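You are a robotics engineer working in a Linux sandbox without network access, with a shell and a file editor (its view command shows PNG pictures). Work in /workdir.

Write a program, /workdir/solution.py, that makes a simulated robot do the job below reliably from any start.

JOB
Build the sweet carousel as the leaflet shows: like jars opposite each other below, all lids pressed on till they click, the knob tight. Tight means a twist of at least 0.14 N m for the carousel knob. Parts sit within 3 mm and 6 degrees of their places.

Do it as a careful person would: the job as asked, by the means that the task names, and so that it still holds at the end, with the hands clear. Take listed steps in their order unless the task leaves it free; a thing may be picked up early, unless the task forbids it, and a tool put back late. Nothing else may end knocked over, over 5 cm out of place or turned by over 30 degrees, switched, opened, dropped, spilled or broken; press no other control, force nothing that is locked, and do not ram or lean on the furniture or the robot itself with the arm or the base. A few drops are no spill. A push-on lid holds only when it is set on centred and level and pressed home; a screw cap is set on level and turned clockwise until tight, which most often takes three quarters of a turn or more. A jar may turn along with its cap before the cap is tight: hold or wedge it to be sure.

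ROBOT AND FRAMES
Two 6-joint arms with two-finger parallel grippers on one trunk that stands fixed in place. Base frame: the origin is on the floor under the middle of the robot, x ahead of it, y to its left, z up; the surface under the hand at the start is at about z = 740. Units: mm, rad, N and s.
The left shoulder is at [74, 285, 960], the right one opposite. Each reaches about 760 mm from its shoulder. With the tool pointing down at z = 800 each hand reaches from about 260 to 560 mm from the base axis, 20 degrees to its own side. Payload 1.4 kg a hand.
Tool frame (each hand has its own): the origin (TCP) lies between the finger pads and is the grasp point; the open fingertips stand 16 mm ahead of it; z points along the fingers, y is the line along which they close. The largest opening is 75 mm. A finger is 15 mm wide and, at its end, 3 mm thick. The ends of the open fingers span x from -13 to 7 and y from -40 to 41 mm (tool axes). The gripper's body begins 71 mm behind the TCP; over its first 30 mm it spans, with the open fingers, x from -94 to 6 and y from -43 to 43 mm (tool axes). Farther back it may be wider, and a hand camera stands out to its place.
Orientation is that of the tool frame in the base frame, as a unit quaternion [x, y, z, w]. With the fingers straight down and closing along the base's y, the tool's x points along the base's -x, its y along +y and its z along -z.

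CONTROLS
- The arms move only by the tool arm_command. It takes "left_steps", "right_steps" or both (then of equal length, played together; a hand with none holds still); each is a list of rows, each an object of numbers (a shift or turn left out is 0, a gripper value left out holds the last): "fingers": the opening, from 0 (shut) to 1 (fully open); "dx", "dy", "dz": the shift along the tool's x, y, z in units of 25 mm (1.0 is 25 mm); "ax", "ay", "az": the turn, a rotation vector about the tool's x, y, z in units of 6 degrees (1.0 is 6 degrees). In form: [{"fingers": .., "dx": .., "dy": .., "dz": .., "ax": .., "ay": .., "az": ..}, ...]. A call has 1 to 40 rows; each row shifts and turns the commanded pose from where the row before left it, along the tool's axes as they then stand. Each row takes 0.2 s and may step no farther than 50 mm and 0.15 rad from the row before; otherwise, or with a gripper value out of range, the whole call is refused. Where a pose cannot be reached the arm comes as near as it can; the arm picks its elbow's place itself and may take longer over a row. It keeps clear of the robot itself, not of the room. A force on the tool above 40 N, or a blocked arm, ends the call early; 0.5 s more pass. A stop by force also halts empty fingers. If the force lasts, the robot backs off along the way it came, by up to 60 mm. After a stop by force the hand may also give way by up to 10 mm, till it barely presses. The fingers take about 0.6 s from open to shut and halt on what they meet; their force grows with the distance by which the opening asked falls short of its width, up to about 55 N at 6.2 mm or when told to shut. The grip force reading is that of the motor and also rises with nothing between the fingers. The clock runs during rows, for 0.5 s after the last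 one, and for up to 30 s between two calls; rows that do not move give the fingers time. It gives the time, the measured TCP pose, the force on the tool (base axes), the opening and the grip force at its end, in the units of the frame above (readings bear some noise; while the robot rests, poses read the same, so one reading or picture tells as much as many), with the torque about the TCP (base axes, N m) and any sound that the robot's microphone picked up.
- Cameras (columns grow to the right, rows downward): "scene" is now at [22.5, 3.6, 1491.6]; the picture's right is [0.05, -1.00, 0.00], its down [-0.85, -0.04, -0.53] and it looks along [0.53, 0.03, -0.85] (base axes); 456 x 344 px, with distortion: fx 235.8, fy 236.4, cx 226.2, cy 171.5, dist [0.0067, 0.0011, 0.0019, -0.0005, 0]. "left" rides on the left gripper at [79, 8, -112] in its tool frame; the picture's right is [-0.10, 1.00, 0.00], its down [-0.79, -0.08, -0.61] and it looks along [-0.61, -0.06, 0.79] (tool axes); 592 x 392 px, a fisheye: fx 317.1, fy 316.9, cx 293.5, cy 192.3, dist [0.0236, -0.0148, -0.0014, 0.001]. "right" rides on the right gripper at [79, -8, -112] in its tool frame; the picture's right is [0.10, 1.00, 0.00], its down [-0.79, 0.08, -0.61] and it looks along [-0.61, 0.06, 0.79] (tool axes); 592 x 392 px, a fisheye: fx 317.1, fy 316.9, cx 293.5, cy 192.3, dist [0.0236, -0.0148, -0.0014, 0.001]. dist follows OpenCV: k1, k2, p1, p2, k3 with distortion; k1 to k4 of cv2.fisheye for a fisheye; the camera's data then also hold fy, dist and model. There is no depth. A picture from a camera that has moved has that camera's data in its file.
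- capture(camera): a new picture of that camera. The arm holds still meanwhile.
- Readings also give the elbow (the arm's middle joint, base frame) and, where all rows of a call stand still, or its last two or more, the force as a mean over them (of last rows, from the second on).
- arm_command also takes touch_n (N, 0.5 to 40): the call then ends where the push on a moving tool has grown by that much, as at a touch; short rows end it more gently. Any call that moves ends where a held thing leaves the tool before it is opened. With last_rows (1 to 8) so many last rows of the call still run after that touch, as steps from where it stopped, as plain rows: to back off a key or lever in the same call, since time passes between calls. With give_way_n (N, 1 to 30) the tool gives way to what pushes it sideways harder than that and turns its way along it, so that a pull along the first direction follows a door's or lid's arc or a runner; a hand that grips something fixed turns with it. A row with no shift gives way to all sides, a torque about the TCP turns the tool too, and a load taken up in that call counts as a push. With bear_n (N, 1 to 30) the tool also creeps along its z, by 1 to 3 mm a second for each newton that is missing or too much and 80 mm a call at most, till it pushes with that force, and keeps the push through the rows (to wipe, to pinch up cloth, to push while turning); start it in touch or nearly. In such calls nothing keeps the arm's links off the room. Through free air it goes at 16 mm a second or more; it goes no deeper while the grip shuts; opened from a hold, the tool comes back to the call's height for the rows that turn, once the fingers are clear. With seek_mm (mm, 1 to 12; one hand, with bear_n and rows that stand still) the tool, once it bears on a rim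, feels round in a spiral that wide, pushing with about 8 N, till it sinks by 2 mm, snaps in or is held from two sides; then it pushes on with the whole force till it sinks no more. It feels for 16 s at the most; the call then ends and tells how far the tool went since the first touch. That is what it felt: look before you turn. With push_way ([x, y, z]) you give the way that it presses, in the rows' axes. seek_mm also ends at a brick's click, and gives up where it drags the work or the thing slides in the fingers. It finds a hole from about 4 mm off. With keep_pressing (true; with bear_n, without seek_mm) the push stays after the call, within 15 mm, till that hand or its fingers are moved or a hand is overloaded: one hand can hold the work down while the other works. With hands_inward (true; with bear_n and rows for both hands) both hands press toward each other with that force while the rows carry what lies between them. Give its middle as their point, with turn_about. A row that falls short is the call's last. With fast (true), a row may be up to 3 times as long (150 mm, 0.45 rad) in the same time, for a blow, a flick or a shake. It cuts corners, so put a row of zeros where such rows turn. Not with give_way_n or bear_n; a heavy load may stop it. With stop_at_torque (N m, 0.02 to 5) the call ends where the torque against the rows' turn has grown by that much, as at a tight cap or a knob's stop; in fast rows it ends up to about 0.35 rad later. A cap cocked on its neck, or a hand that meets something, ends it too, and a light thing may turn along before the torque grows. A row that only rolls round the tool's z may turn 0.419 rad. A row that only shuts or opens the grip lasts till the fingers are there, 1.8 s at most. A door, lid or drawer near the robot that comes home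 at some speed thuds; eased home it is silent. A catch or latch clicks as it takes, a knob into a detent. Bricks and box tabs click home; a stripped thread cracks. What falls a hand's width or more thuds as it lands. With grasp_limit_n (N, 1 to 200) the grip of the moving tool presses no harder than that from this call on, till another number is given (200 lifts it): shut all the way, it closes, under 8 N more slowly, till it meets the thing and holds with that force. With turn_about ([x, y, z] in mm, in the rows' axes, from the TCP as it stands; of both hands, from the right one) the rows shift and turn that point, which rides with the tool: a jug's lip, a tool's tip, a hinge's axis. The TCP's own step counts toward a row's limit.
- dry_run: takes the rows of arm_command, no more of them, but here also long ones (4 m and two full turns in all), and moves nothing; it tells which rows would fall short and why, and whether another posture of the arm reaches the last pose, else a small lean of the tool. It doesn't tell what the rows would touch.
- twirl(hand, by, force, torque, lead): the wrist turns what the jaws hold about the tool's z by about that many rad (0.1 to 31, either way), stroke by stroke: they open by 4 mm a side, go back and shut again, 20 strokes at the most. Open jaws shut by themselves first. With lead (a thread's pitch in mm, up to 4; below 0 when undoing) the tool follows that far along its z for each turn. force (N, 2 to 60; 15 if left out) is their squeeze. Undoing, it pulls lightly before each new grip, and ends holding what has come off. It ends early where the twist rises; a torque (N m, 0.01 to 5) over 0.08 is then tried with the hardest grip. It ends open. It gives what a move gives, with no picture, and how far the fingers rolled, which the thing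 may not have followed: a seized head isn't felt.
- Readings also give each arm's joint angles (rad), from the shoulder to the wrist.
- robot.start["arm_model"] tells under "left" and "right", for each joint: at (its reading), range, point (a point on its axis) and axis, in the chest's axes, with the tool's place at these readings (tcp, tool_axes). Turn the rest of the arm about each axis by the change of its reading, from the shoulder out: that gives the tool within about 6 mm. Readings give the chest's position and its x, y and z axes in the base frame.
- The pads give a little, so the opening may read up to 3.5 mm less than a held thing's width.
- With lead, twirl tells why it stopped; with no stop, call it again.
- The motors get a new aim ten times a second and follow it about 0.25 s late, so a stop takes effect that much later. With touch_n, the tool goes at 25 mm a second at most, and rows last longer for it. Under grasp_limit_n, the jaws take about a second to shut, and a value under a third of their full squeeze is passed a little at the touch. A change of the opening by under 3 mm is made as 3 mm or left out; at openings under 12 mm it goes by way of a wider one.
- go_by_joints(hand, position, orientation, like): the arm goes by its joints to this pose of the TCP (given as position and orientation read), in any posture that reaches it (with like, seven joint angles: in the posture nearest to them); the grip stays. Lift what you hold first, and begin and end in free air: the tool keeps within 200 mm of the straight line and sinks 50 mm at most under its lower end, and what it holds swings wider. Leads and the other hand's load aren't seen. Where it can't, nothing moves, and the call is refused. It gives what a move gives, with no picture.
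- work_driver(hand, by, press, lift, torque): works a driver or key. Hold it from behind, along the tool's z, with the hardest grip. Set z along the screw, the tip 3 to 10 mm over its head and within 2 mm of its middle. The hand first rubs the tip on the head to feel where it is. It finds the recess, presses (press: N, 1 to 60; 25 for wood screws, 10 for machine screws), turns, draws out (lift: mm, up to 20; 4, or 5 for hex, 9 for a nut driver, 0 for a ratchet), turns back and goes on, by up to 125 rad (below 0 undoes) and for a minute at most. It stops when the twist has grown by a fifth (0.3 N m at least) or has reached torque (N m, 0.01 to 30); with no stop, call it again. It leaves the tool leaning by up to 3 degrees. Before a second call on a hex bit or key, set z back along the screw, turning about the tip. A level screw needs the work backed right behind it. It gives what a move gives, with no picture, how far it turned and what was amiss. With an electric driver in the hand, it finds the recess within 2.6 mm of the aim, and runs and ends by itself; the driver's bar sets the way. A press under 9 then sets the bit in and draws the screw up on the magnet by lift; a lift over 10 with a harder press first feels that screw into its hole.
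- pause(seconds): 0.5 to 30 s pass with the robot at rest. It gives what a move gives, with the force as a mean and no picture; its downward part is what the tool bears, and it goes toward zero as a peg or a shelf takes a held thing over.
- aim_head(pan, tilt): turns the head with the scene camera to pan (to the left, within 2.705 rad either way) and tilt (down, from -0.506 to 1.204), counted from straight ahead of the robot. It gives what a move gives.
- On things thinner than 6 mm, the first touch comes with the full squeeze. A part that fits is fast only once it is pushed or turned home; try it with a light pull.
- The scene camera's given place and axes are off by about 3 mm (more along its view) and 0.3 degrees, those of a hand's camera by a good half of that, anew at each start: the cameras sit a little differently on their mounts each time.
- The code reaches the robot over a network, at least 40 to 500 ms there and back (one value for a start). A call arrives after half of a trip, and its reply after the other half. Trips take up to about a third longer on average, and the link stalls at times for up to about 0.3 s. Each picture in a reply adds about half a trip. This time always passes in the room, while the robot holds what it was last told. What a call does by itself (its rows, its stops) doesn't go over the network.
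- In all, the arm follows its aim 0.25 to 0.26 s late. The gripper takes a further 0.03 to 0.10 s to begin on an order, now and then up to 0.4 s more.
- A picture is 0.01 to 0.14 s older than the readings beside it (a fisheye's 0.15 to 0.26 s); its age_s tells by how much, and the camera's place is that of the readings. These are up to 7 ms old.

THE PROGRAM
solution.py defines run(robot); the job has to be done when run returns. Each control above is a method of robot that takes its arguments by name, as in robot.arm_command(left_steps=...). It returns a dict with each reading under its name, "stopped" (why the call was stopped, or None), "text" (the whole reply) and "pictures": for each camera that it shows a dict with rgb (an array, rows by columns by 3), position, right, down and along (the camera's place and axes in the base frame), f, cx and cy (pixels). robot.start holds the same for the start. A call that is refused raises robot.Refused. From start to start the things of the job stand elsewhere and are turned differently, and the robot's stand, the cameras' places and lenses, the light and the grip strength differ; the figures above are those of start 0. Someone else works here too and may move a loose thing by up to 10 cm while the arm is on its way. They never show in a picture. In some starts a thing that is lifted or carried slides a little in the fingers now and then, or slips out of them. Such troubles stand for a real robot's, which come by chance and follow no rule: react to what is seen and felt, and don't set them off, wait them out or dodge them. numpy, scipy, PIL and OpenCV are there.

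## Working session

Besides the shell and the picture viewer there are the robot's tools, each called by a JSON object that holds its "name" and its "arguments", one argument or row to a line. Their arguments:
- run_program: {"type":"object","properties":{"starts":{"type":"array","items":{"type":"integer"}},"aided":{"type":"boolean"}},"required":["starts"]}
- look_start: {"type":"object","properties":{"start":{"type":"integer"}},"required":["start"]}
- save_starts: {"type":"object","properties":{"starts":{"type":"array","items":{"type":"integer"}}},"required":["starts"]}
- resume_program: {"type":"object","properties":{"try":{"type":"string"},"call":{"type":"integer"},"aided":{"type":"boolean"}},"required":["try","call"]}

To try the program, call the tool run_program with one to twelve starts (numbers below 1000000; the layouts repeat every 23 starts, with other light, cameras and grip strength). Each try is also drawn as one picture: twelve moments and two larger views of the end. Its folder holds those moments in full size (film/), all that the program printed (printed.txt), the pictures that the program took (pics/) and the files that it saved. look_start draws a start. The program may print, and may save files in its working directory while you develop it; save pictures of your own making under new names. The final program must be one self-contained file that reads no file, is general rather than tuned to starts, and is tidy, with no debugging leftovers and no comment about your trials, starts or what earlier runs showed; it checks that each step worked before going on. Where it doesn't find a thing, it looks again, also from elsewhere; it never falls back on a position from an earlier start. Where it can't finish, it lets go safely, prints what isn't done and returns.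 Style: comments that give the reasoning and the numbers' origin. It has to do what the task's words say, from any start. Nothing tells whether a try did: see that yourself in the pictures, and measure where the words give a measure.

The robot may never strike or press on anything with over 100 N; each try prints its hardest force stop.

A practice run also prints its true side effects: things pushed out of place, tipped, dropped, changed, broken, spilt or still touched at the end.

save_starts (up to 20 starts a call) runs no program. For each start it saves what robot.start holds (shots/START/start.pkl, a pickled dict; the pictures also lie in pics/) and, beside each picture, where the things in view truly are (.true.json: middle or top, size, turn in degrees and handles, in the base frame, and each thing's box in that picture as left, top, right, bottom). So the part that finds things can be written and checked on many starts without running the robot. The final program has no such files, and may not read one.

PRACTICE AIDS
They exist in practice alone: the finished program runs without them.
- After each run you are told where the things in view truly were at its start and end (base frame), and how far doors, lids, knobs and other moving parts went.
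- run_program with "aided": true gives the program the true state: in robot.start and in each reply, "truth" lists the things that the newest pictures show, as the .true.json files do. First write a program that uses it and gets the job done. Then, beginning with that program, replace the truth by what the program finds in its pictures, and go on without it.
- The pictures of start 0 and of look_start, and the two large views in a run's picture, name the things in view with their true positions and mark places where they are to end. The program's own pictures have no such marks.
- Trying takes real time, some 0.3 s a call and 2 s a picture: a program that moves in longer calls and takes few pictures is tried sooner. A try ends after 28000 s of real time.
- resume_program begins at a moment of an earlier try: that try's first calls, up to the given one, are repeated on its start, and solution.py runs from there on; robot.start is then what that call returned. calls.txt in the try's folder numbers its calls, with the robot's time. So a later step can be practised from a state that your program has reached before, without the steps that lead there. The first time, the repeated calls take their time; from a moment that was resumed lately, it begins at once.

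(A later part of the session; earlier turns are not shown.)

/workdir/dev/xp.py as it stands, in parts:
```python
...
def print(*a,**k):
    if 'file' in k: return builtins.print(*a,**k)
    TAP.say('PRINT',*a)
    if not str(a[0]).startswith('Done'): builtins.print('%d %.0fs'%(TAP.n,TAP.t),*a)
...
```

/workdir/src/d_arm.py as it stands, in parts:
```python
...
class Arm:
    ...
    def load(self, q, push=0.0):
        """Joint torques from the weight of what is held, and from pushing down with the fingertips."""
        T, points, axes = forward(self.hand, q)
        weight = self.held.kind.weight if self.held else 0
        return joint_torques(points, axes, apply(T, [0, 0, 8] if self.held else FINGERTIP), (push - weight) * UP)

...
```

```bash
cd /workdir && cat src/h_job.py
```

```text
# ---------------------------------------------------------------- the job

# How far the hand may lean. Tipped backward, it lifts its camera over the robot's plate, for parts that stand by it.
EASY_LEANS = np.array([32, 38, 44, 50, 53, 56]) * DEG
LEANS = np.r_[EASY_LEANS, np.array([25, 60, 15, 64, 68, 0, -15]) * DEG, STRETCH]
LIDS = ("white lid", "blue lid")
HEMMED_IN = 2.5         # the strain of a pick with about 5 mm to spare
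# Heights above the foot's underside: the top of the threaded stud, and the spindle's shoulder below it.
STUD_TOP, SHOULDER = 221.0, 208.0
# The knob rests 4 mm down on the stud and is tight with its underside about on the shoulder.
KNOB_REST, KNOB_PITCH = STUD_TOP - 4, 1.25
POCKET_FLOOR, POCKET_DEPTH = 3.0, 7.0
LID_DEPTH = 7.6         # how far a lid comes down over its jar: 7 mm when set on, 8.3 when pressed home
TIPS_APART = 14.0       # the opening for pressing with both fingertips


class Job(Hands):
    def fitted(self, *names):
        return [part for name in names for part in self.world.named(name) if part.fitted]

    def facing(self, arm, tier, place):
        """The turn of a tier that brings this place on it to the side nearest the arm."""
        return wrap(bearing(shoulder(arm.hand) - tier.place()) - bearing(place - tier.place()))

    def far_round(self, arm, tier, place):
        """A cost for working far round a tier, where the spindle and the jars get between the camera and the place."""
        return (self.facing(arm, tier, place) / (100 * DEG)) ** 4

    @staticmethod
    def bother(angle):
        """What turning a tier by this angle costs, on the scale of the planner's strain."""
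        return 1 + .4 * abs(angle) if angle else 0

    # -- from the table into a seat

    def settings(self, arm, part, seats):
        """For each lean, the best (cost, seat, turn of its tier) for this arm to set such a part into."""
        options = {lean: [] for lean in LEANS}
        tier, ways = seats[0].tier(), [(seats, 0)]
        if tier:
            seat = min(seats, key=lambda seat: abs(self.facing(arm, tier, seat.place())))
            if abs(self.facing(arm, tier, seat.place())) > 20 * DEG:
                ways.append(([seat], self.facing(arm, tier, seat.place())))
        for some, angle in ways:
            with (tier or part).turned(angle):
                planner = self.planner(arm)
                for seat, lean in itertools.product(some, LEANS):
                    strain = planner.setting(part, usual_hold(part.kind, lean), seat)[0]
                    strain += self.far_round(arm, tier, seat.place()) if tier else 0
                    options[lean].append((strain + self.bother(angle), seat, angle))
        return {lean: cheapest(options[lean]) for lean in LEANS}

    def plans(self, parts, seats):
        """Ways to get on with these like parts, each a cost and an action with its arguments."""
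        picks, sets = {}, {}
        for arm in self.arms:
            planner = self.planner(arm)
            for lean, setting in self.settings(arm, parts[0], seats).items():
                # At a middling lean the hand's camera sees both the sides and the tops of things.
                unease = ((lean - 38 * DEG) / (35 * DEG)) ** 2
                picks[arm, lean] = cheapest((planner.pick(part, lean)[0] + unease + part.grudge(arm, lean), part) for part in parts)
                sets[arm, lean] = setting[0] + unease, *setting[1:]
        for (arm, lean), (cost, part) in picks.items():
            more, seat, angle = sets[arm, lean]
            yield (cost + more, self.turn_tier, seat.tier(), angle) if angle else (cost + more, self.bring, arm, part, lean, seat)
        # A part that no single hold can bring to its seat is first stood where a better hold can be had.
        giver = min(picks, key=lambda key: picks[key][0])
        taker = min((key for key in sets if 0 < key[1] <= 50 * DEG), key=lambda key: sets[key][0])
        yield picks[giver][0] + sets[taker][0] + 2.5, self.hand_on, picks[giver][1], *giver, *taker

    def advance(self, seats):
        """Does the next thing toward fitting one more part. seats lists, for each kind, the seats that it may take."""
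        self.find(seats)
        for part in self.world.parts:
            if part.lies():
                return self.stand_up(part)
        if any(self.make_room(part) for part in self.movable() if part.name not in seats):
            return
        waiting = [part for name in seats for part in self.world.named(name) if not part.fitted]
        # A part that sits badly blocks its seat, so it is set anew first.
        waiting = [part for part in waiting if part.seat] or waiting
        kinds = {part.name: [other for other in waiting if other.name == part.name] for part in waiting}
        cost, action, *arguments = cheapest(plan for name, parts in kinds.items() for plan in self.plans(parts, seats[name]))
        if cost < np.inf:
            action(*arguments)
        elif not self.clear_way(waiting[0]):
            self.peek(self.nearest_arms(waiting[0].place())[0], waiting[0].place())
            raise Trouble(f"no arm can bring the {waiting[0].name} to its place")

    def movable(self):
        """The parts that may be stood elsewhere on the table for a while; four attempts are the most for each."""
        return [part for part in self.world.parts if part.kind.grip and self.world.loose(part) and not part.lost and not part.lies() and part.moves < 4]

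    def easiest_pick(self, part, *until, gone=()):
        """The least strain of taking a part, with the heading, the arm and the lean for it."""
        return cheapest((*planner.pick(part, lean, gone=gone), planner.arm, lean)
                        for planner in (self.planner(arm, *until) for arm in self.arms) for lean in LEANS)

    def make_room(self, part):
        """Moves a part that is wanted later, if the growing carousel would hem it in. True if something was moved."""
        later = [self.planner(arm, part.name) for arm in self.nearest_arms(part.place())]
        if any(planner.pick(part, lean)[0] < HEMMED_IN for lean in LEANS for planner in later):
            return False
        now, later = self.easiest_pick(part)[0], self.easiest_pick(part, part.name)[0]
        return self.move_aside(part) if now + 1 < later else later == np.inf and self.clear_way(part)

    def clear_way(self, part):
        """Moves the neighbour that is most in the way of taking a part, if it is the neighbours that prevent it."""
        others = [other for other in self.movable() if other is not part]
        strain, heading, arm, lean = self.easiest_pick(part, gone=others)
        if strain + 1 >= self.easiest_pick(part)[0]:
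            return False
        return self.unblock(arm, grasp_pose(part.place(), part.kind, heading, lean), part.kind, others)

    def unblock(self, arm, T, kind, others):
        """Moves the one of these parts that is most in the way of the hand at T."""
        hand = as_blobs(np.vstack(arm.balls(T, open_width(kind))))
        other = min(others, key=lambda other: gaps(hand, np.array(part_blobs(other, other.pose()))).min())
        return self.move_aside(other, hand[hand[:, 2] - hand[:, 5] < CLUTTER_TOP + 10])

    def move_aside(self, part, shunned=()):
        strain, _, arm, lean = self.easiest_pick(part)
        if strain < np.inf:
            self.hand_on(part, arm, lean, self.nearest_arms(self.world.named("foot")[0].place())[0], 38 * DEG, shunned)
        return strain < np.inf

    def hand_on(self, part, arm, lean, taker, its_lean, shunned=()):
        part.moves += 1
        seat = self.free_spot(arm, part, usual_hold(part.kind, lean), 0.0, taker, its_lean, shunned)
        if seat is None:
            part.attempts.append((arm, lean))
            raise Trouble(f"there is no free spot for the {part.name}")
        self.bring(arm, part, lean, seat)

    def bring(self, arm, part, lean, seat):
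        part.attempts.append((arm, lean))
        heading = self.planner(arm).pick(part, lean)[1]
        # A tier is heavy for its narrow hub. At full stretch the pads meet a part short of its middle, where a hard
        # grip would squeeze it away.
        force = 200 if part.kind.pockets else 15 if lean == STRETCH else 35
        if self.take(arm, part, lambda: grasp_pose(part.place(), part.kind, heading, lean), force):
            self.deliver(arm, part, seat)

    def deliver(self, arm, part, seat):
        arm.last_lid = part if part.name in LIDS and seat.host else None
        for tries_left in (2, 1, 0):
            try:
                self.lower(arm, seat)
                if part.name == "knob" and seat.host:
                    self.start_thread(arm, seat)
                break
            except Trouble as trouble:
                holds = self.still_holds(arm)
                # What slips out right over its seat has most likely dropped into it.
                if not holds and seat.host and apart(part.place(), seat.place()) < 5:
                    break
                if not holds or not tries_left:
                    raise
                print(f"Once more, as {trouble}.")
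        self.let_go(arm, seat)
        if seat.host:
            self.confirm(arm, part)

    # -- standing up what has fallen over

    def side_grasps(self, part, gone=()):
        """The hand takes a lying part lengthwise, and stands it up by changing its own lean. The ways to do so, best
        first, each (cost, arm, lean with the part upright, tool pose in the part's frame, tip at letting go)."""
        kind, lying, ways = part.kind, tilt(part.pose()), []
        # A squat jar tipped by 25 degrees falls onto its bottom; its limit is 42. The other parts must stand straight.
        most_tip = (25 if kind.glass else 4) * DEG
        # The camera must clear the table: see grasp_pose.
        most_lean = 60 * DEG + np.arcsin((kind.grip[2] - 30) / 156)
        for arm in self.arms:
            planner = self.planner(arm)
            for end, lean, roll in itertools.product((1, -1), np.arange(-30, 61, 6) * DEG, np.arange(-30, 31, 15) * DEG):
                upright = lean + end * lying
                grasp = frame(R=turn(2, roll + np.pi * (end < 0))) @ invert(side_hold(kind, upright))
                T = part.pose() @ grasp
                cost = planner.strain([T, hovering(kind, T)], (open_width(kind), 0), touched=(part, "table"), gone=gone)
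                if cost == np.inf or arm.lowest(T, open_width(kind)) < TABLE + 1:
                    continue
                cost += (roll / (25 * DEG)) ** 2 + part.grudge(arm, upright)
                tip = np.clip(upright - np.clip(upright, 0, most_lean), -most_tip, most_tip)
                if -40 * DEG < upright - tip < most_lean + DEG:
                    ways.append((cost + (tip / most_tip) ** 2 + (min(upright - tip, 0) / (25 * DEG)) ** 2, arm, upright, grasp, tip))
                # Failing that, it is laid down again where the arm is more nimble.
                ways.append((cost + 15 + (lean / (40 * DEG) - .6) ** 2, arm, upright, grasp, end * lying))
        return sorted(ways, key=lambda way: way[0])

    def stand_up(self, part):
        if part.origin:
            # A closer look may show that it doesn't lie there after all.
            return self.find([part.name])
        hopeless = set()
        for _, arm, lean, grasp, tip in self.side_grasps(part):
            seat = (arm, lean, tip) not in hopeless and self.free_spot(arm, part, side_hold(part.kind, lean), tip)
            if seat:
                part.attempts.append((arm, lean))
                if self.take(arm, part, lambda: part.pose() @ grasp):
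                    self.deliver(arm, part, seat)
                return
            hopeless.add((arm, lean, tip))
        others = self.movable()
        if not any(self.unblock(arm, part.pose() @ grasp, part.kind, others)
                   for _, arm, _, grasp, _ in self.side_grasps(part, others)[:5] if others):
            raise Trouble(f"no arm can pick the fallen {part.name} up")

    # -- turning a tier

    def turn_tier(self, tier, angle):
        """Turns a tier toward this angle by leading one of its jars round; a fingertip on the plate would slip."""

        def heading(arm, jar):
            # Halfway between the arm's own plane and facing the spindle.
            own = bearing(jar.place() - shoulder(arm.hand))
            return own + wrap(bearing(tier.place() - jar.place()) - own) / 2

        def at(arm, jar, lean, turned=0.0):
            with tier.turned(turned):
                return grasp_pose(jar.place(), jar.kind, heading(arm, jar), lean)

        jars, options = [part for part in self.world.parts if part.parent is tier and part.fitted], [(np.inf,)]
        for arm in self.arms:
            worst = dict.fromkeys(itertools.product(jars, EASY_LEANS), 0)
            for share in np.linspace(0, 1, 6):
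                with tier.turned(share * angle):
                    planner = self.planner(arm)
                    for jar, lean in worst:
                        T = at(arm, jar, lean)
                        strain = planner.strain([T, hovering(jar.kind, T)], open_width(jar.kind), touched=(jar, tier))
                        worst[jar, lean] = max(worst[jar, lean], strain + self.far_round(arm, tier, jar.place()))
                options += [(strain + 3 * (1 - share), arm, *how, share * angle) for how, strain in worst.items() if share > .3]
        strain, *how = cheapest(options)
        if strain == np.inf:
            raise Trouble(f"no arm can turn the {tier.name}")
        arm, jar, lean, angle = how
        if not self.reach(arm, jar, partial(at, arm, jar, lean)):
            return
        self.pinch(arm, jar, 15)
        hold = invert(arm.pose()) @ jar.pose()
        try:
            arm.follow([at(arm, jar, lean, u * angle) for u in pace(abs(angle) / .2)], free=False, rest=2)
        finally:
            before, after = (bearing(place - tier.place()) for place in (jar.place(), (arm.pose() @ hold)[:3, 3]))
            tier.spin_by(after - before, 0)
            self.world.jostle(jar, spun=15)
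            arm.grip(open_width(jar.kind, 7))
            self.withdraw(arm, jar, tier)
        self.confirm(arm, jar)

    def learn_spin(self, arm, tier):
        if tier.spin_unknown():
            self.world.look("scene")
        for aside in (0, .6, -.6):
            if tier.spin_unknown():
                self.peek(arm, tier.place(), 280, 45 * DEG, aside)
        if tier.spin_unknown():
            raise Trouble(f"can't see how the {tier.name} is turned")

    # -- pressing a lid home

    def pressing_pose(self, arm, lid, lean, height=0):
        top = apply(lid.pose(), [0, 0, lid.kind.solids[0][2]])
        return fingertip_pose(top + height * UP, bearing(top - shoulder(arm.hand)), lean)

    def pressings(self, lid):
        """Ways to press a lid, each (cost, turn of its tier, arm, lean, lid). An upright, near hand pushes hardest."""
        tier = lid.seat.tier()
        for arm in self.arms:
            facing = self.facing(arm, tier, lid.place())
            for angle in (0, facing) if abs(facing) > 15 * DEG else (0,):
                with tier.turned(angle):
                    planner = self.planner(arm)
                    poses = {lean: [self.pressing_pose(arm, lid, lean, height) for height in (-5, 25)]
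                             for lean in np.arange(5, 41, 5) * DEG}
                for lean, (low, high) in poses.items():
                    # Lids click at up to 18 N. Off to the side, the push also turns the tier.
                    weak = max(0, 23 + 3 * lid.failures - arm.strength(low)) / 3
                    aside = ((facing - angle) / (55 * DEG / (1 + lid.failures))) ** 4
                    strain = planner.strain([low, high], TIPS_APART, touched=lid.chain()[:2])
                    yield strain + weak + aside + self.bother(angle), angle, arm, lean, lid

    def press(self, arm, lean, lid):
        self.travel(arm, self.pressing_pose(arm, lid, lean, 25), TIPS_APART)
        self.world.belief.loosen(lid, play(1, 1, 1.5))
        self.confirm(arm, lid)
        self.travel(arm, self.pressing_pose(arm, lid, lean, 25), TIPS_APART)
        touch, force, arm.last_lid = self.pressing_pose(arm, lid, lean), 6, lid
        try:
            # A light push first tips the tier as far as it goes. Each harder one starts from where the arm's links
            # have given way to.
            down = arm.eased(lambda u: shifted(touch, 25 * (1 - u) * UP), 12)
            arm.follow(down + [touch] * 3, free=False, push=[0] * len(down) + [2, 4, force])
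            touch = arm.pose()
            for more in np.unique(np.minimum([17, 21, 25, 29], arm.strength(touch))):
                arm.follow([shifted(touch, (arm.pose() - touch)[2, 3] * UP)] * 4, free=False,
                           push=np.linspace(force, more, 5)[1:], rest=2)
                force = more
                if lid.clicked:
                    break
            arm.follow([touch] * 5, free=False, push=np.linspace(force, 0, 6)[1:], rest=0)
        except Trouble as trouble:
            print(f"Pressing ended early, as {trouble}.")
        self.world.jostle(lid, spun=15)
        self.withdraw(arm, *lid.chain()[:2])
        self.world.belief.loosen(lid, play(1, 1, 1.5))
        self.confirm(arm, lid)
        lid.fast = lid.clicked
        if not lid.fast:
            lid.failures += 1
            # After two presses without a click it is lifted off and set on anew.
            lid.fitted = lid.failures % 2 == 1
            raise Trouble(f"the {lid.name} did not click at {force:.0f} N")

    # -- screwing the knob on
    # The hand can't point straight down at that height, so it leans and swings about the spindle instead of rolling.

    def start_thread(self, arm, seat):
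        """Turns the knob a little while it is still held, so that its thread bites before the fingers open."""
        planner, hold, heading = self.planner(arm), arm.held.local, heading_of(arm.pose())

        def at(angle):
            return tool_for(hold, seat.place() - 4 * UP, heading - angle)

        angle = next((angle for angle in np.arange(60, 20, -10) * DEG
                      if planner.strain([at(angle)], arm.opening, touched=(seat.host,)) < 2), 20 * DEG)
        arm.follow([at(u * angle) for u in pace(angle / .09)], free=False)

    def swings(self, knob):
        """Ways to work the knob, each (cost, arm, lean, how far the hand can swing to either side)."""
        for arm in self.arms:
            planner, own = self.planner(arm), bearing(knob.place() - shoulder(arm.hand))
            for lean, span in itertools.product(np.arange(30, 61, 6) * DEG, np.arange(20, 61, 10) * DEG):
                poses = [grasp_pose(knob.place(), knob.kind, own + u * span, lean) for u in (1, -1, 0)]
                yield planner.strain(poses, open_width(knob.kind, 6), touched=knob.chain()) + 2 / span, arm, lean, span

    def screw(self):
        """Step: turns the knob clockwise, stroke by stroke, till the pads slip on it."""
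        if not self.stack("knob", KNOB_REST):
            return False
        world, knob = self.world, self.fitted("knob")[0]
        if knob.fast:
            return True
        cost, arm, lean, span = cheapest(self.swings(knob))
        if cost == np.inf:
            raise Trouble("no arm can turn the knob")
        own, opening = bearing(knob.place() - shoulder(arm.hand)), open_width(knob.kind, 6)
        sink = KNOB_PITCH * span / np.pi

        def at(angle, height=0):
            return grasp_pose(knob.place() + height * UP, knob.kind, own + angle, lean)

        self.travel(arm, shifted(at(span, 25), -15 * ray(own + span)), opening)
        world.look(arm.hand)
        arm.move(at(span))
        firm = 0
        try:
            # Half as many strokes again as the thread's length calls for.
            for stroke in range(int(1.5 * (KNOB_REST - SHOULDER) / sink) + 4):
                self.pinch(arm, knob, 45)
                # The stroke ends before it has slowed down, as the twist in the pads relaxes within a second.
                reply = arm.follow([at(span * (1 - 2 * u), -1 - sink * u) for u in pace(2 * span / .13)[:-3]], free=False, rest=0)
                # Turning freely, the joints' friction reads as up to 0.1 N m; at 45 N the pads slip at about 0.3.
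                firm = firm + 1 if reply[arm.hand + "_moment"][2] > .22 else 0
                knob.local[2, 3] = max(SHOULDER + .5, knob.local[2, 3] - sink * (firm == 0))
                world.belief.loosen(knob, play(0, .5))
                # After the last stroke the hand swings back only halfway, where it has most room to leave.
                back = span if firm == 2 else 2 * span
                arm.follow([at(u * back - span) for u in pace(back / .145)], opening)
                if firm == 2:
                    break
                if stroke % 6 == 5:
                    world.look(arm.hand)
        finally:
            arm.grip(opening)
            self.withdraw(arm, knob)
        knob.seat = knob.seat._replace(spot=np.array([0, 0, SHOULDER + 1]))
        world.belief.loosen(knob, play(.5, 2.5, 1.5))
        world.jostle(self.fitted("small tier")[0], spun=15)
        if firm < 2:
            raise Trouble("the knob turns without getting tight")
        self.confirm(arm, knob)
        knob.fast = True
        return True

    # -- the steps: each call does one more thing, and tells whether the step is complete

    def stack(self, name, height):
        """Step: threads a part onto the spindle, to rest with its underside at this height."""
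        if not self.fitted(name):
            self.find(["foot"])
            catches = tuple(edge - height for edge in (STUD_TOP, SHOULDER) if edge > height)
            # The holes are up to 0.4 mm wider than the spindle, which lets a tier lean by a few degrees.
            loose = play(.5, .6, 2.5) if KINDS[name].pockets else play(.3, .4, .7)
            self.advance({name: [Seat(self.world.named("foot")[0], np.array([0, 0, height]), catches, loose)]})
        return bool(self.fitted(name))

    def fill(self, tier_name, *names):
        """Step: stands jars in a tier's pockets. With two kinds, those alike go opposite each other."""
        tier = self.fitted(tier_name)[0]
        pockets = [Seat(tier, np.r_[place, POCKET_FLOOR], (POCKET_DEPTH,), play(.7, .4, .7)) for place in tier.kind.pockets]
        filled = {i: jar.name for i, pocket in enumerate(pockets) for jar in self.fitted(*names)
                  if np.array_equal(jar.seat.spot, pocket.spot)}
        if len(filled) < len(pockets):
            self.learn_spin(self.nearest_arms(tier.place())[0], tier)
            self.advance({name: [pocket for i, pocket in enumerate(pockets) if i not in filled
                                 and all((other == name) == ((i - k) % len(names) == 0) for k, other in filled.items())]
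                          for name in names if len(self.fitted(name)) < KINDS[name].count})
        return len(filled) == len(pockets)

    def cap(self, name, *jar_names):
        """Step: sets a lid on each jar and presses it till it clicks. The tier is turned only when nothing is handy."""
        jars, lids = self.fitted(*jar_names), self.fitted(name)
        bare = [jar for jar in jars if not any(lid.parent is jar for lid in lids)]
        if not bare and all(lid.fast for lid in lids):
            return True
        tier = jars[0].parent
        self.learn_spin(self.nearest_arms(tier.place())[0], tier)
        ways = [way for lid in lids if not lid.fast for way in self.pressings(lid)]
        cost, angle, *how = cheapest(ways + [(1e9, 0)])
        if how and not angle:
            self.press(*how)
        elif bare:
            self.advance({name: [Seat(jar, np.array([0, 0, jar.kind.solids[-1][2] - LID_DEPTH]), (LID_DEPTH,), play(.3, .7, 1))
                                 for jar in bare]})
        elif how:
            self.turn_tier(tier, angle)
        else:
            raise Trouble(f"no arm can press the {name}")
        return False

    def persist(self, steps):
        """Works on the first of these steps that isn't complete, till all are. So a mishap to an earlier step is
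        mended too. It gives up when the same trouble comes for the fifth time."""
        troubles = []
        for _ in range(50):
            try:
                self.empty_hands()
                if all(step(*arguments) for _, step, *arguments in steps):
                    return
            except (Trouble, self.robot.Refused) as trouble:
                troubles.append(str(trouble))
                if troubles.count(str(trouble)) == 5:
                    raise Trouble(trouble)
                print(f"Trying again, as {trouble}.")
        raise Trouble("it does not get on")

    def finish(self):
        """Leaves nothing in the fingers and both arms clear of the table."""
        for action, *arguments in [(self.empty_hands,)] + [(self.park, arm) for arm in self.arms]:
            try:
                action(*arguments)
            except (Trouble, self.robot.Refused) as trouble:
                print(f"While clearing the hands: {trouble}.")

    def steps(self):
        """The leaflet's steps; the foot already stands on the table. Each part rests on the one before it."""
        return [("the washer", self.stack, "washer", 35),
                ("the large tier", self.stack, "large tier", 43),
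                ("the large jars", self.fill, "large tier", "grape jar", "lemon jar"),
                ("the white lids", self.cap, "white lid", "grape jar", "lemon jar"),
                ("the sleeve", self.stack, "sleeve", 73),
                ("the small tier", self.stack, "small tier", 148),
                ("the knob", self.screw),
                ("the mint jars", self.fill, "small tier", "mint jar"),
                ("the blue lids", self.cap, "blue lid", "mint jar")]


def run(robot):
    job = Job(robot)
    steps, done = job.steps(), 0
    try:
        job.survey()
        for done, (what, *_) in enumerate(steps):
            job.persist(steps[:done + 1])
            print(f"Done: {what}.")
    except (Trouble, robot.Refused) as trouble:
        print(f"Giving up, as {trouble}. Not done: {', '.join(what for what, *_ in steps[done:])}.")
    finally:
        job.finish()
```

```bash
cd /workdir && sed -n 255,280p src/e_world.py; cat dev/tap.py dev/t8.py dev/xp.py dev/ed.py; cat dev/easel.py | head -80; ls dev runs | head -150
```

```text
                if any(apart(place, at) < 45 and abs(T[2, 2] - up) > .5 for at, up in taken) or any(
                        name == other and camera is shot.camera and abs(T - pose)[:3, 2:].dot([20, 1]).max() < 15
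                        for other, camera, pose in self.ghosts):
                    continue
                nearest = min(strays, key=lambda part: apart(part.place(), place), default=None)
                if nearest and (apart(nearest.place(), place) < 125 or not unknown and nearest.lost):
                    strays.remove(nearest)
                elif unknown:
                    nearest, unknown = self.add(name), unknown - 1
                else:
                    continue
                taken.append((place, T[2, 2]))
                nearest.reset(None, T, 2 * first_doubt(nearest.kind, T))
                nearest.lost, nearest.credit, nearest.origin, nearest.way_round = False, 1, (name, shot.camera, T), 0.0
                self.match_anew(shot, nearest)

    def discover(self, shot, kind, places, colour, strays, toppled=False):
        """Poses in which the picture shows a part of this kind that no known part accounts for, each with a score."""
        eye = shot.camera.place()
        known = [(part, part.pose(), 1) for part in self.parts if not part.lost and part not in strays]
        found = []
        for score, place, T in candidates(shot, kind, places, colour, toppled):
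            patch = apply(T, [kind.patch[0] * (not toppled), 0, kind.patch[1]])
            if hidden(eye, eye + (1 if toppled else 2) * (patch - eye)[None], known, np.zeros((0, 4)))[0] or any(
                    pose[2, 3] < TABLE + 20 and apart(pose[:3, 3], place) < part.kind.solids[0][0] + kind.solids[0][0] - 6
                    for part, pose, _ in known):


# ======== development harness
import pickle, io, os, time, traceback, sys
np.set_printoptions(suppress=True,precision=1,linewidth=220)
NAME={"small jar lid":"blue lid","carousel knob":"knob",'carousel foot':'foot','nylon washer':'washer','large carousel tier':'large tier','small carousel tier':'small tier','lemon drop jar':'lemon jar','grape drop jar':'grape jar','mint drop jar':'mint jar','spindle sleeve':'sleeve','large jar lid':'white lid'}
class Tap:
    def __init__(s,r): s.r=r; s.start=r.start; s.Refused=r.Refused; s.LOG=[('start',None,r.start)]; s.n=0; s.truth=r.start.get('truth'); s.t=0; s.f=open('trace.txt','w')
    def say(s,*a): print(f'[{s.n} {s.t:.0f}s]',*a,file=s.f,flush=True)
    def __getattr__(s,name):
        def f(**k):
            r=getattr(s.r,name)(**k); s.n+=1; s.LOG.append((name,k,r)); s.t=r.get('time',s.t)
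            if r.get('truth'): s.truth=r['truth']
            for l in r['text'].split('\n'):
                if name!='capture' and l and ('out of reach' in l or not l.startswith(('left','right','chest','head','time','stops so far'))): s.say('  TEXT',l[:400])
            return r
        return f
class Pk(pickle.Pickler):
    def persistent_id(s,o):
        if isinstance(o,Tap): return 'tap'
        if isinstance(o,type) and globals().get(o.__name__) is o and o.__module__==Tap.__module__: return o.__name__
        if isinstance(o,Kind): return 'kind:'+[n for n in KINDS if KINDS[n] is o][0]
class Upk(pickle.Unpickler):
    def persistent_load(s,i): return TAP if i=='tap' else KINDS[i[5:]] if i.startswith('kind:') else globals()[i]
def checkpoint(b,tag):
    with open(f'ck_{tag}.pkl','wb') as f: Pk(f).dump((TAP.n,b))
    TAP.say('CHECKPOINT',tag)
def restore(path):
    n,b=Upk(open(path,'rb')).load(); TAP.n=n; return b
def short(p): return p.name[0]+p.name.split()[-1][0]+str([q for q in p.belief.owners if getattr(q,'name',0)==p.name].index(p))
_look=World.look
def look(s,camera):
    before={p:p.place() for p in s.parts}
    shot=_look(s,camera); im=cv2.resize(shot.image[...,::-1].astype(np.uint8),None,fx=1.5,fy=1.5,interpolation=cv2.INTER_CUBIC)
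    for p,line in s.outlines(shot,[p for p in s.parts if p.sighting and not p.lost]).items():
        uv=shot.trace(p.pose(),line)[0]
        for u in uv[shot.shows(uv,p.parent is not shot.camera.parent)]: cv2.circle(im,tuple(np.round(((u+.5)*1.5-.5)*16).astype(int).tolist()),10,(255,255,0) if p.sighting.share else (0,0,255),-1,cv2.LINE_AA,4)
    cv2.imwrite(f'o{TAP.n:03d}.jpg',im if camera=='scene' else im[::-1,::-1])
    def jump(p): return 999 if p not in before else np.linalg.norm(p.place()-before[p])
    TAP.say('  look',camera,' '.join('%s:%.1f/%d'%(short(p),p.sighting.share,p.sighting.surprise)+('*%d'%jump(p) if jump(p)>5 else '')+'!'*int(p.lost) for p in s.parts if p.sighting and (p.sighting.share<.6 or p.sighting.surprise>8 or isinstance(p.parent,Arm) or jump(p)>5)),'n',sum(s.seen(p) for p in s.parts))
    return shot
World.look=look
def true(name,near=None):
    c=[t for t in TAP.truth or [] if NAME.get(t['name'],t['name'])==name]
    if near is not None and c: c=[min(c,key=lambda t:np.linalg.norm(np.array(t['centre'])-near))]
    return [(t['centre'],t['foot_top_z'],t['tilt'],t['yaw']) for t in c]
def run(robot):
    global TAP
    TAP=Tap(robot)
    try: main(TAP)
    except Exception: traceback.print_exc(file=sys.stdout); traceback.print_exc(file=TAP.f)
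    finally: pickle.dump(TAP.LOG,open('log.pkl','wb')); TAP.f.close()
def main(robot): whole(robot)
def fmt(x):
    if isinstance(x,Part): return short(x)+str(x.place().round().astype(int))
    if isinstance(x,Arm): return x.hand
    if isinstance(x,Seat): return 'seat'+str(x.place().round().astype(int))
    if isinstance(x,float): return '%.0f'%(x/DEG)
    return str(x)[:20]
def logged(cls,name,after=None):
    f=getattr(cls,name)
    def g(s,*a,**k):
        if not after: TAP.say(name,*map(fmt,a))
        try: return f(s,*a,**k)
        finally:
            if after: TAP.say('  '+name,*after(s,*a))
    setattr(cls,name,g)
for n in ('bring','turn_tier','press','hand_on','start_thread'): logged(Job,n)
logged(World,'lose'); logged(Job,'stand_up')
logged(Job,'reach',lambda s,arm,part,g:(arm.hand,'miss',(g()-arm.pose())[:3,3]@turn(2,heading_of(arm.pose())),'hd %.0f'%(wrap(heading_of(g())-bearing(part.place()-shoulder(arm.hand)))/DEG),'down %.0f'%(180-tilt(g())/DEG),'q3 %.2f'%arm.q[2],tru(part)))
_cen=World.centred
def centred(s,p,seat):
    TAP.say('  in',(p.place()-seat.place())@turn(2,heading_of(p.parent.pose()))); _cen(s,p,seat)
World.centred=centred
def tru(p):
    t=true(p.name,p.place()+p.kind.solids[-1][2]/2*UP)
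    if not t: return ''
    d=apply(p.pose(),[0,0,p.kind.solids[-1][2]/2])-t[0][0]
    return 'err%s t%s'%(d,t[0][2]) if np.linalg.norm(d)<25 else ''
logged(Job,'inspect',lambda s,arm,seat,_:(arm.held.place()-seat.place(),'sd %.2f'%(s.spread(arm.held,seat.host) if seat.host else 0),'tilt %.1f'%(tilt(arm.held.pose())/DEG),tru(arm.held),tru(seat.host) if seat.host else ''))
logged(Job,'lower',lambda s,arm,seat:(arm.held.place()-seat.place(),'hd %.0f'%(wrap(heading_of(arm.pose())-bearing(seat.place()-shoulder(arm.hand)))/DEG),'q3 %.2f'%arm.q[2]))
_settle=Part.settle
def settle(p,slack=0):
    if sys._getframe(1).f_code.co_name=='confirm': TAP.say('  fitted',short(p),p.local[:3,3]-p.seat.spot,'tilt %.1f'%(tilt(p.local)/DEG),'share %.2f'%p.sighting.share,tru(p))
    _settle(p,slack)
Part.settle=settle
_spin=Part.spin_by
def spin_by(p,a,d):
    if p.parent: TAP.say('  spin',short(p),'%.0f'%(a/DEG))
    _spin(p,a,d)
Part.spin_by=spin_by
_follow=Arm.follow
def follow(a,poses,opening=None,free=True,push=0.0,rest=1):
    r=_follow(a,poses,opening,free,push,rest); c=sys._getframe(1).f_code.co_name
    if c=='lower': TAP.say('  wiggle',(a.pose()[:3,3]-poses[-1][:3,3])@turn(2,heading_of(a.pose())))
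    if c=='turn_tier' or c=='press' and np.max(push)>5: TAP.say('  push %.0f'%np.ravel(push)[-1],a.pose()[:3,3]-poses[-1][:3,3],np.array(r[a.hand+'_force']))
    if c=='screw' and not free: TAP.say('  stroke %.2f'%r[a.hand+'_moment'][2],a.pose()[:3,3]-poses[-1][:3,3],'z %.1f'%TAP.job.world.named('knob')[0].local[2,3])
    return r
Arm.follow=follow
import builtins
def print(*a,**k):
    if 'file' in k: return builtins.print(*a,**k)
    TAP.say('PRINT',*a)
    if not str(a[0]).startswith('Done'): builtins.print('%d %.0fs'%(TAP.n,TAP.t),*a)
def whole(robot,resume=None,first=0,last=9):
    job=TAP.job=restore(resume) if resume else Job(robot); steps=list(enumerate(job.steps()))[first:last]
    try:
        if not resume:
            job.survey(); TAP.say('LAYOUT',[(p.name,p.place()[:2].round().tolist()) for p in job.world.parts]); checkpoint(job,'0')
        for i,st in steps:
            job.persist(job.steps()[:i+1]); print('Done',st[0]); checkpoint(job,str(i+1))
    except (Trouble,robot.Refused) as t: print('GIVING UP',t)
    job.finish(); print('end')
def sub(f,a,b):
    f='/workdir/'+f; s=open(f).read(); assert s.count(a)==1,(f,a,s.count(a)); open(f,'w').write(s.replace(a,b))
def span(f,a,b,new):
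    f='/workdir/'+f; s=open(f).read(); i=s.index(a); j=s.index(b,i) if b else len(s); open(f,'w').write(s[:i]+new+s[j:])
import pickle,glob,sys
exec(''.join(open(f).read() for f in sorted(glob.glob('/workdir/src/*.py'))))
from scipy.optimize import least_squares
np.set_printoptions(suppress=True,precision=1,linewidth=200)
S=pickle.load(open('dev/scenes.pkl','rb')); B=Belief()
def shot(k): return Shot(S[k],Node(B,None,camera_frame(S[k]),np.zeros(6)))
def pt(n,s,d):
    W,X,H,D,r,rh,rx=d
    return dict(top=(X,s*W/2,H),hinge=(0,s*W/2,0),base=(D,s*W/2,0),rt=(X*rh/H,s*r,rh),rb=(rx,s*r,2),rh=(0,s*r,2))[n]
O=[(0,(85,35-110),0,[('top',-1,48,872),('top',1,805,900),('hinge',1,826,1078),('base',1,813,1272),('base',-1,211,1247),('rt',-1,252,937),('rb',-1,335,1235),('rh',-1,388,1065),('rt',1,669,948),('rb',1,691,1255),('rh',1,715,1072)]),
(0,(85,35-110),1,[('top',1,1008,769),('top',-1,1692,724),('hinge',-1,1596,1203),('hinge',1,1008,1254),('base',1,970,1063)]),
(14,(100,40),0,[('top',1,612,223),('hinge',1,650,402),('base',-1,28,605),('rt',-1,52,286),('rb',-1,157,590),('rt',1,481,280),('rb',1,521,585)]),
(14,(100,40),1,[('top',1,812,85),('top',-1,1512,70),('hinge',-1,1412,556),('hinge',1,812,569),('base',1,801,379)])]
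sh={k:shot(k) for k in (0,14)}
def res(x):
    r=[]
    for i,(k,o,_,P) in enumerate(O):
        p=x[7+3*i:10+3*i]; T=frame([p[0],p[1],TABLE],turn(2,p[2]*DEG))
        r+=list((sh[k].project(apply(T,[pt(n,s,x[:7]) for n,s,_,_ in P]))-(np.array([q[2:] for q in P])/6-.5+o)).ravel())
    return r
f=least_squares(res,[370,100,270,170,110,200,160,800,300,180,680,-300,0,800,300,180,680,-300,0]); print(f.x,np.std(f.fun),abs(f.fun).max())
dev:
an1.py
an2.py
an3.py
an4.py
an5.py
an6.py
an7.py
ba.py
band.py
band2.py
band3.py
easel.py
ed.py
kinfit.py
knob.py
lay.py
layouts.pkl
lying.py
mock.py
mock2.py
moved.py
q.py
q2.py
replay.py
replay0.py
scenes.pkl
src_039
steady.py
steady2.py
t1.py
t10.py
t11.py
t12.py
t13.py
t14.py
t15.py
t16.py
t17.py
t2.py
t3.py
t4.py
t5.py
t6.py
t7.py
t8.py
t9.py
t_servo.py
tap.py
vis0.py
x1.py
x2.py
x3.py
xbase.py
xp.py

runs:
002_start1
004_start0
005_start0
006_start0
007_start0
008_start0
008_start7
009_start0
009_start11
009_start15
009_start2
010_start0
011_start0
012_start0
013_start0
014_start0
015_start0
016_start0
017_start0
018_start0
019_start20
020_start20
021_start1
022_start1
023_start1
024_start1
025_start0
026_start1
026_start2
027_start2
028_start1
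028_start2
028_start3
028_start4
028_start6
028_start7
029_start2
030_start0
030_start10
030_start11
030_start12
030_start13
030_start14
030_start15
030_start2
030_start3
030_start5
030_start8
030_start9
031_start10
032_start10
033_start10
034_start10
035_start10
036_start0
037_start13
038_start14
038_start16
038_start17
038_start18
038_start19
038_start20
038_start21
038_start22
038_start3
039_start11
039_start14
039_start20
039_start22
039_start28
039_start34
039_start37
039_start43
039_start44
039_start45
040_start20
041_start20
042_start0
042_start11
042_start45
```

```bash
cd /workdir && python - <<'E'
import pickle,cv2,numpy as np
S=pickle.load(open('dev/scenes.pkl','rb'))
ks=[0,4,5,8,11,14,16,20,22]
ims=[cv2.putText(np.ascontiguousarray(np.asarray(S[k]['rgb'])[...,::-1]).astype(np.uint8),str(k),(5,20),0,.7,(0,0,255),2) for k in ks]
im=np.vstack([np.hstack(ims[i*3:i*3+3]) for i in range(3)])
cv2.imwrite('v/a.png',cv2.resize(im,None,fx=1.3,fy=1.3,interpolation=cv2.INTER_CUBIC))
print(len(S))
E
cat dev/mock.py
```

```text
23
import pickle,sys,time,glob,re
src=''.join(open(f).read() for f in sorted(glob.glob('/workdir/src/*.py'))); exec(compile(src,'sol','exec'))
LAY=pickle.load(open('/workdir/dev/layouts.pkl','rb'))
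class R:
    class Refused(Exception): pass
    def __init__(s,k): s.start=pickle.load(open(f'/workdir/shots/{k}/start.pkl','rb'))
def look(s,c):
    S['looks']+=1
    for p in s.parts:
        p.sighting=Sighting(0,0,0,1,100,0); p.credit=3
        if getattr(p,'rest',0): p.spin_by(p.rest,0); p.rest=0
    s.belief.cov*=0
World.look=look
def follow(a,poses,opening=None,free=True,push=0,rest=1):
    fr=sys._getframe(1); c=fr.f_code.co_name
    if c=='move': c=fr.f_back.f_code.co_name
    if opening is not None: a.opening=opening
    S['t']+=.2*(len(poses)+rest)+.7
    if c=='lift' and apart(poses[-1][:3,3],a.pose()[:3,3])>20: S['log'].append('lift%s'%(poses[-1][:3,3]-a.pose()[:3,3]).round())
    if c in('travel','park','unfold'):
        pl=Planner(J.world,a); m=min(pl.room(T,a.opening,cargo=a.held and (a.held,a.held.local)) for T in poses[1:-2] or poses)
        if m<3: S['log'].append('gap%.0f'%m)
        if m<0:
            for T in poses:
                B=np.vstack(pl.blobs_at(T,a.opening)); G=gaps(B,pl.blobs); i,j=np.unravel_index(G.argmin(),G.shape)
                print('   ',c,T[:3,3].round(),'hd %.0f lean %.0f'%(heading_of(T)/DEG,180-tilt(T)/DEG),'%.0f'%pl.room(T,a.opening,cargo=a.held and (a.held,a.held.local)),i,len(B),getattr(pl.owners[j],'name',pl.owners[j]),'%.0f'%G.min())
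    j=min(a.room_in_joints(T) for T in poses)
    if j<-.02: S['log'].append('J%s%.2f'%(c,j)); print('  ',c,a.hand,a.true_joints(poses[0]).round(2),a.true_joints(poses[-1]).round(2),poses[-1][:3,3].round())
    a.set_joints(a.joints_for(poses[-1]))
    if c=='press' and np.max(push)>16: a.last_lid.clicked=True
    if c=='screw' and not free: S['strokes']+=1
    return {'text':'',a.hand+'_moment':[0,0,.3*(c=='screw' and J.world.named('knob')[0].local[2,3]<209)]}
Arm.follow=follow
def grip(a,opening,**k):
    S['t']+=1.3
    if opening==0:
        p=a.held or min(J.world.parts,key=lambda p:np.linalg.norm(apply(p.pose(),[0,0,p.kind.grip[1] if p.kind.grip else 999])-apply(a.pose(),FINGERTIP))); opening=2*p.kind.grip[0]
    a.opening=opening
Arm.grip=grip
def wrapm(name,f2):
    f=getattr(Job,name)
    def g(s,*a): S['log'].append(f2(*a)); return f(s,*a)
    setattr(Job,name,g)
wrapm('bring',lambda arm,p,lean,seat:'%s%s%.0f'%(''.join(w[0] for w in p.name.split()),arm.hand[0].upper(),lean/DEG)+'>'*(seat.host is None))
wrapm('press',lambda arm,lean,lid:'P%s%.0f/%.0fN'%(arm.hand[0].upper(),lean/DEG,arm.strength(J.pressing_pose(arm,lid,lean))))
_sb=Part.spin_by
def sb(p,a,d):
    if sys._getframe(1).f_code.co_name=='turn_tier': S['log'].append('T%.0f'%(wrap(a)/DEG))
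    _sb(p,a,d)
Part.spin_by=sb
_set=Planner.setting
def setting(s,part,hold,seat):
    r=_set(s,part,hold,seat)
    if sys._getframe(1).f_code.co_name=='plan' and (r[2] or r[0]>1.5): S['log'].append('(%.1f,%d)'%(r[0],r[2])) if not S['log'][-1].startswith('(') else 0
    return r
Planner.setting=setting
_pick=Planner.pick
def pick(s,*a,**k):
    r=_pick(s,*a,**k)
    if sys._getframe(1).f_code.co_name=='bring' and r[0]>1.5: S['log'].append('[%.1f]'%r[0])
    return r
Planner.pick=pick
for k in map(int,sys.argv[1:]):
    S=dict(t=0,looks=0,log=[],strokes=0); J=Job(R(k)); t0=time.time(); rng=np.random.default_rng(k)
    for a in J.arms: a.errors[:]=0; a.known=None
    for n in KINDS:
        L=[c for m,c in LAY[k] if m==n and c[0]>50][:KINDS[n].count]
        while len(L)<KINDS[n].count:
            c=np.array({'knob':(726,-15)}.get(n,(0,0))) if k==14 else rng.uniform((300,-300),(550,100))
            if k==14 or min(apart(c,d) for _,d in LAY[k])>75: L.append(c); LAY[k].append((n,c))
        for c in L: J.world.add(n).local=frame([*c,TABLE],turn(2,rng.uniform(0,6)))
    try:
        J.survey()
        for i in range(9): J.persist(J.steps()[:i+1])
    except Trouble as t:
        S['log'].append('FAIL '+str(t))
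        for p in J.world.parts:
            if p.name in str(t) and not p.fitted:
                a=J.nearest_arms(p.place())[0]; pl=J.planner(a); own=bearing(p.place()-shoulder(a.hand)); o=min((q for q in J.world.parts if q is not p),key=lambda q:apart(q.place(),p.place()))
                print('  ',p.name,p.place()[:2],a.hand,'%.0f'%apart(p.place(),shoulder(a.hand)),'near',o.name,o.place()[:2].round(),' '.join('%d:%.2f/%.0f'%(round(l/DEG),min(a.room_in_joints(shifted(T,h*UP)) for h in(0,hover_height(p.kind))),pl.room(T,open_width(p.kind),touched=(p,'table'))) for l in LEANS for T in [grasp_pose(p.place(),p.kind,own,l)]))
    J.finish()
    print(k,'t%.0f l%d s%d cpu%.0f'%(S['t'],S['looks'],S['strokes'],time.time()-t0),' '.join(S['log']),flush=True)
```

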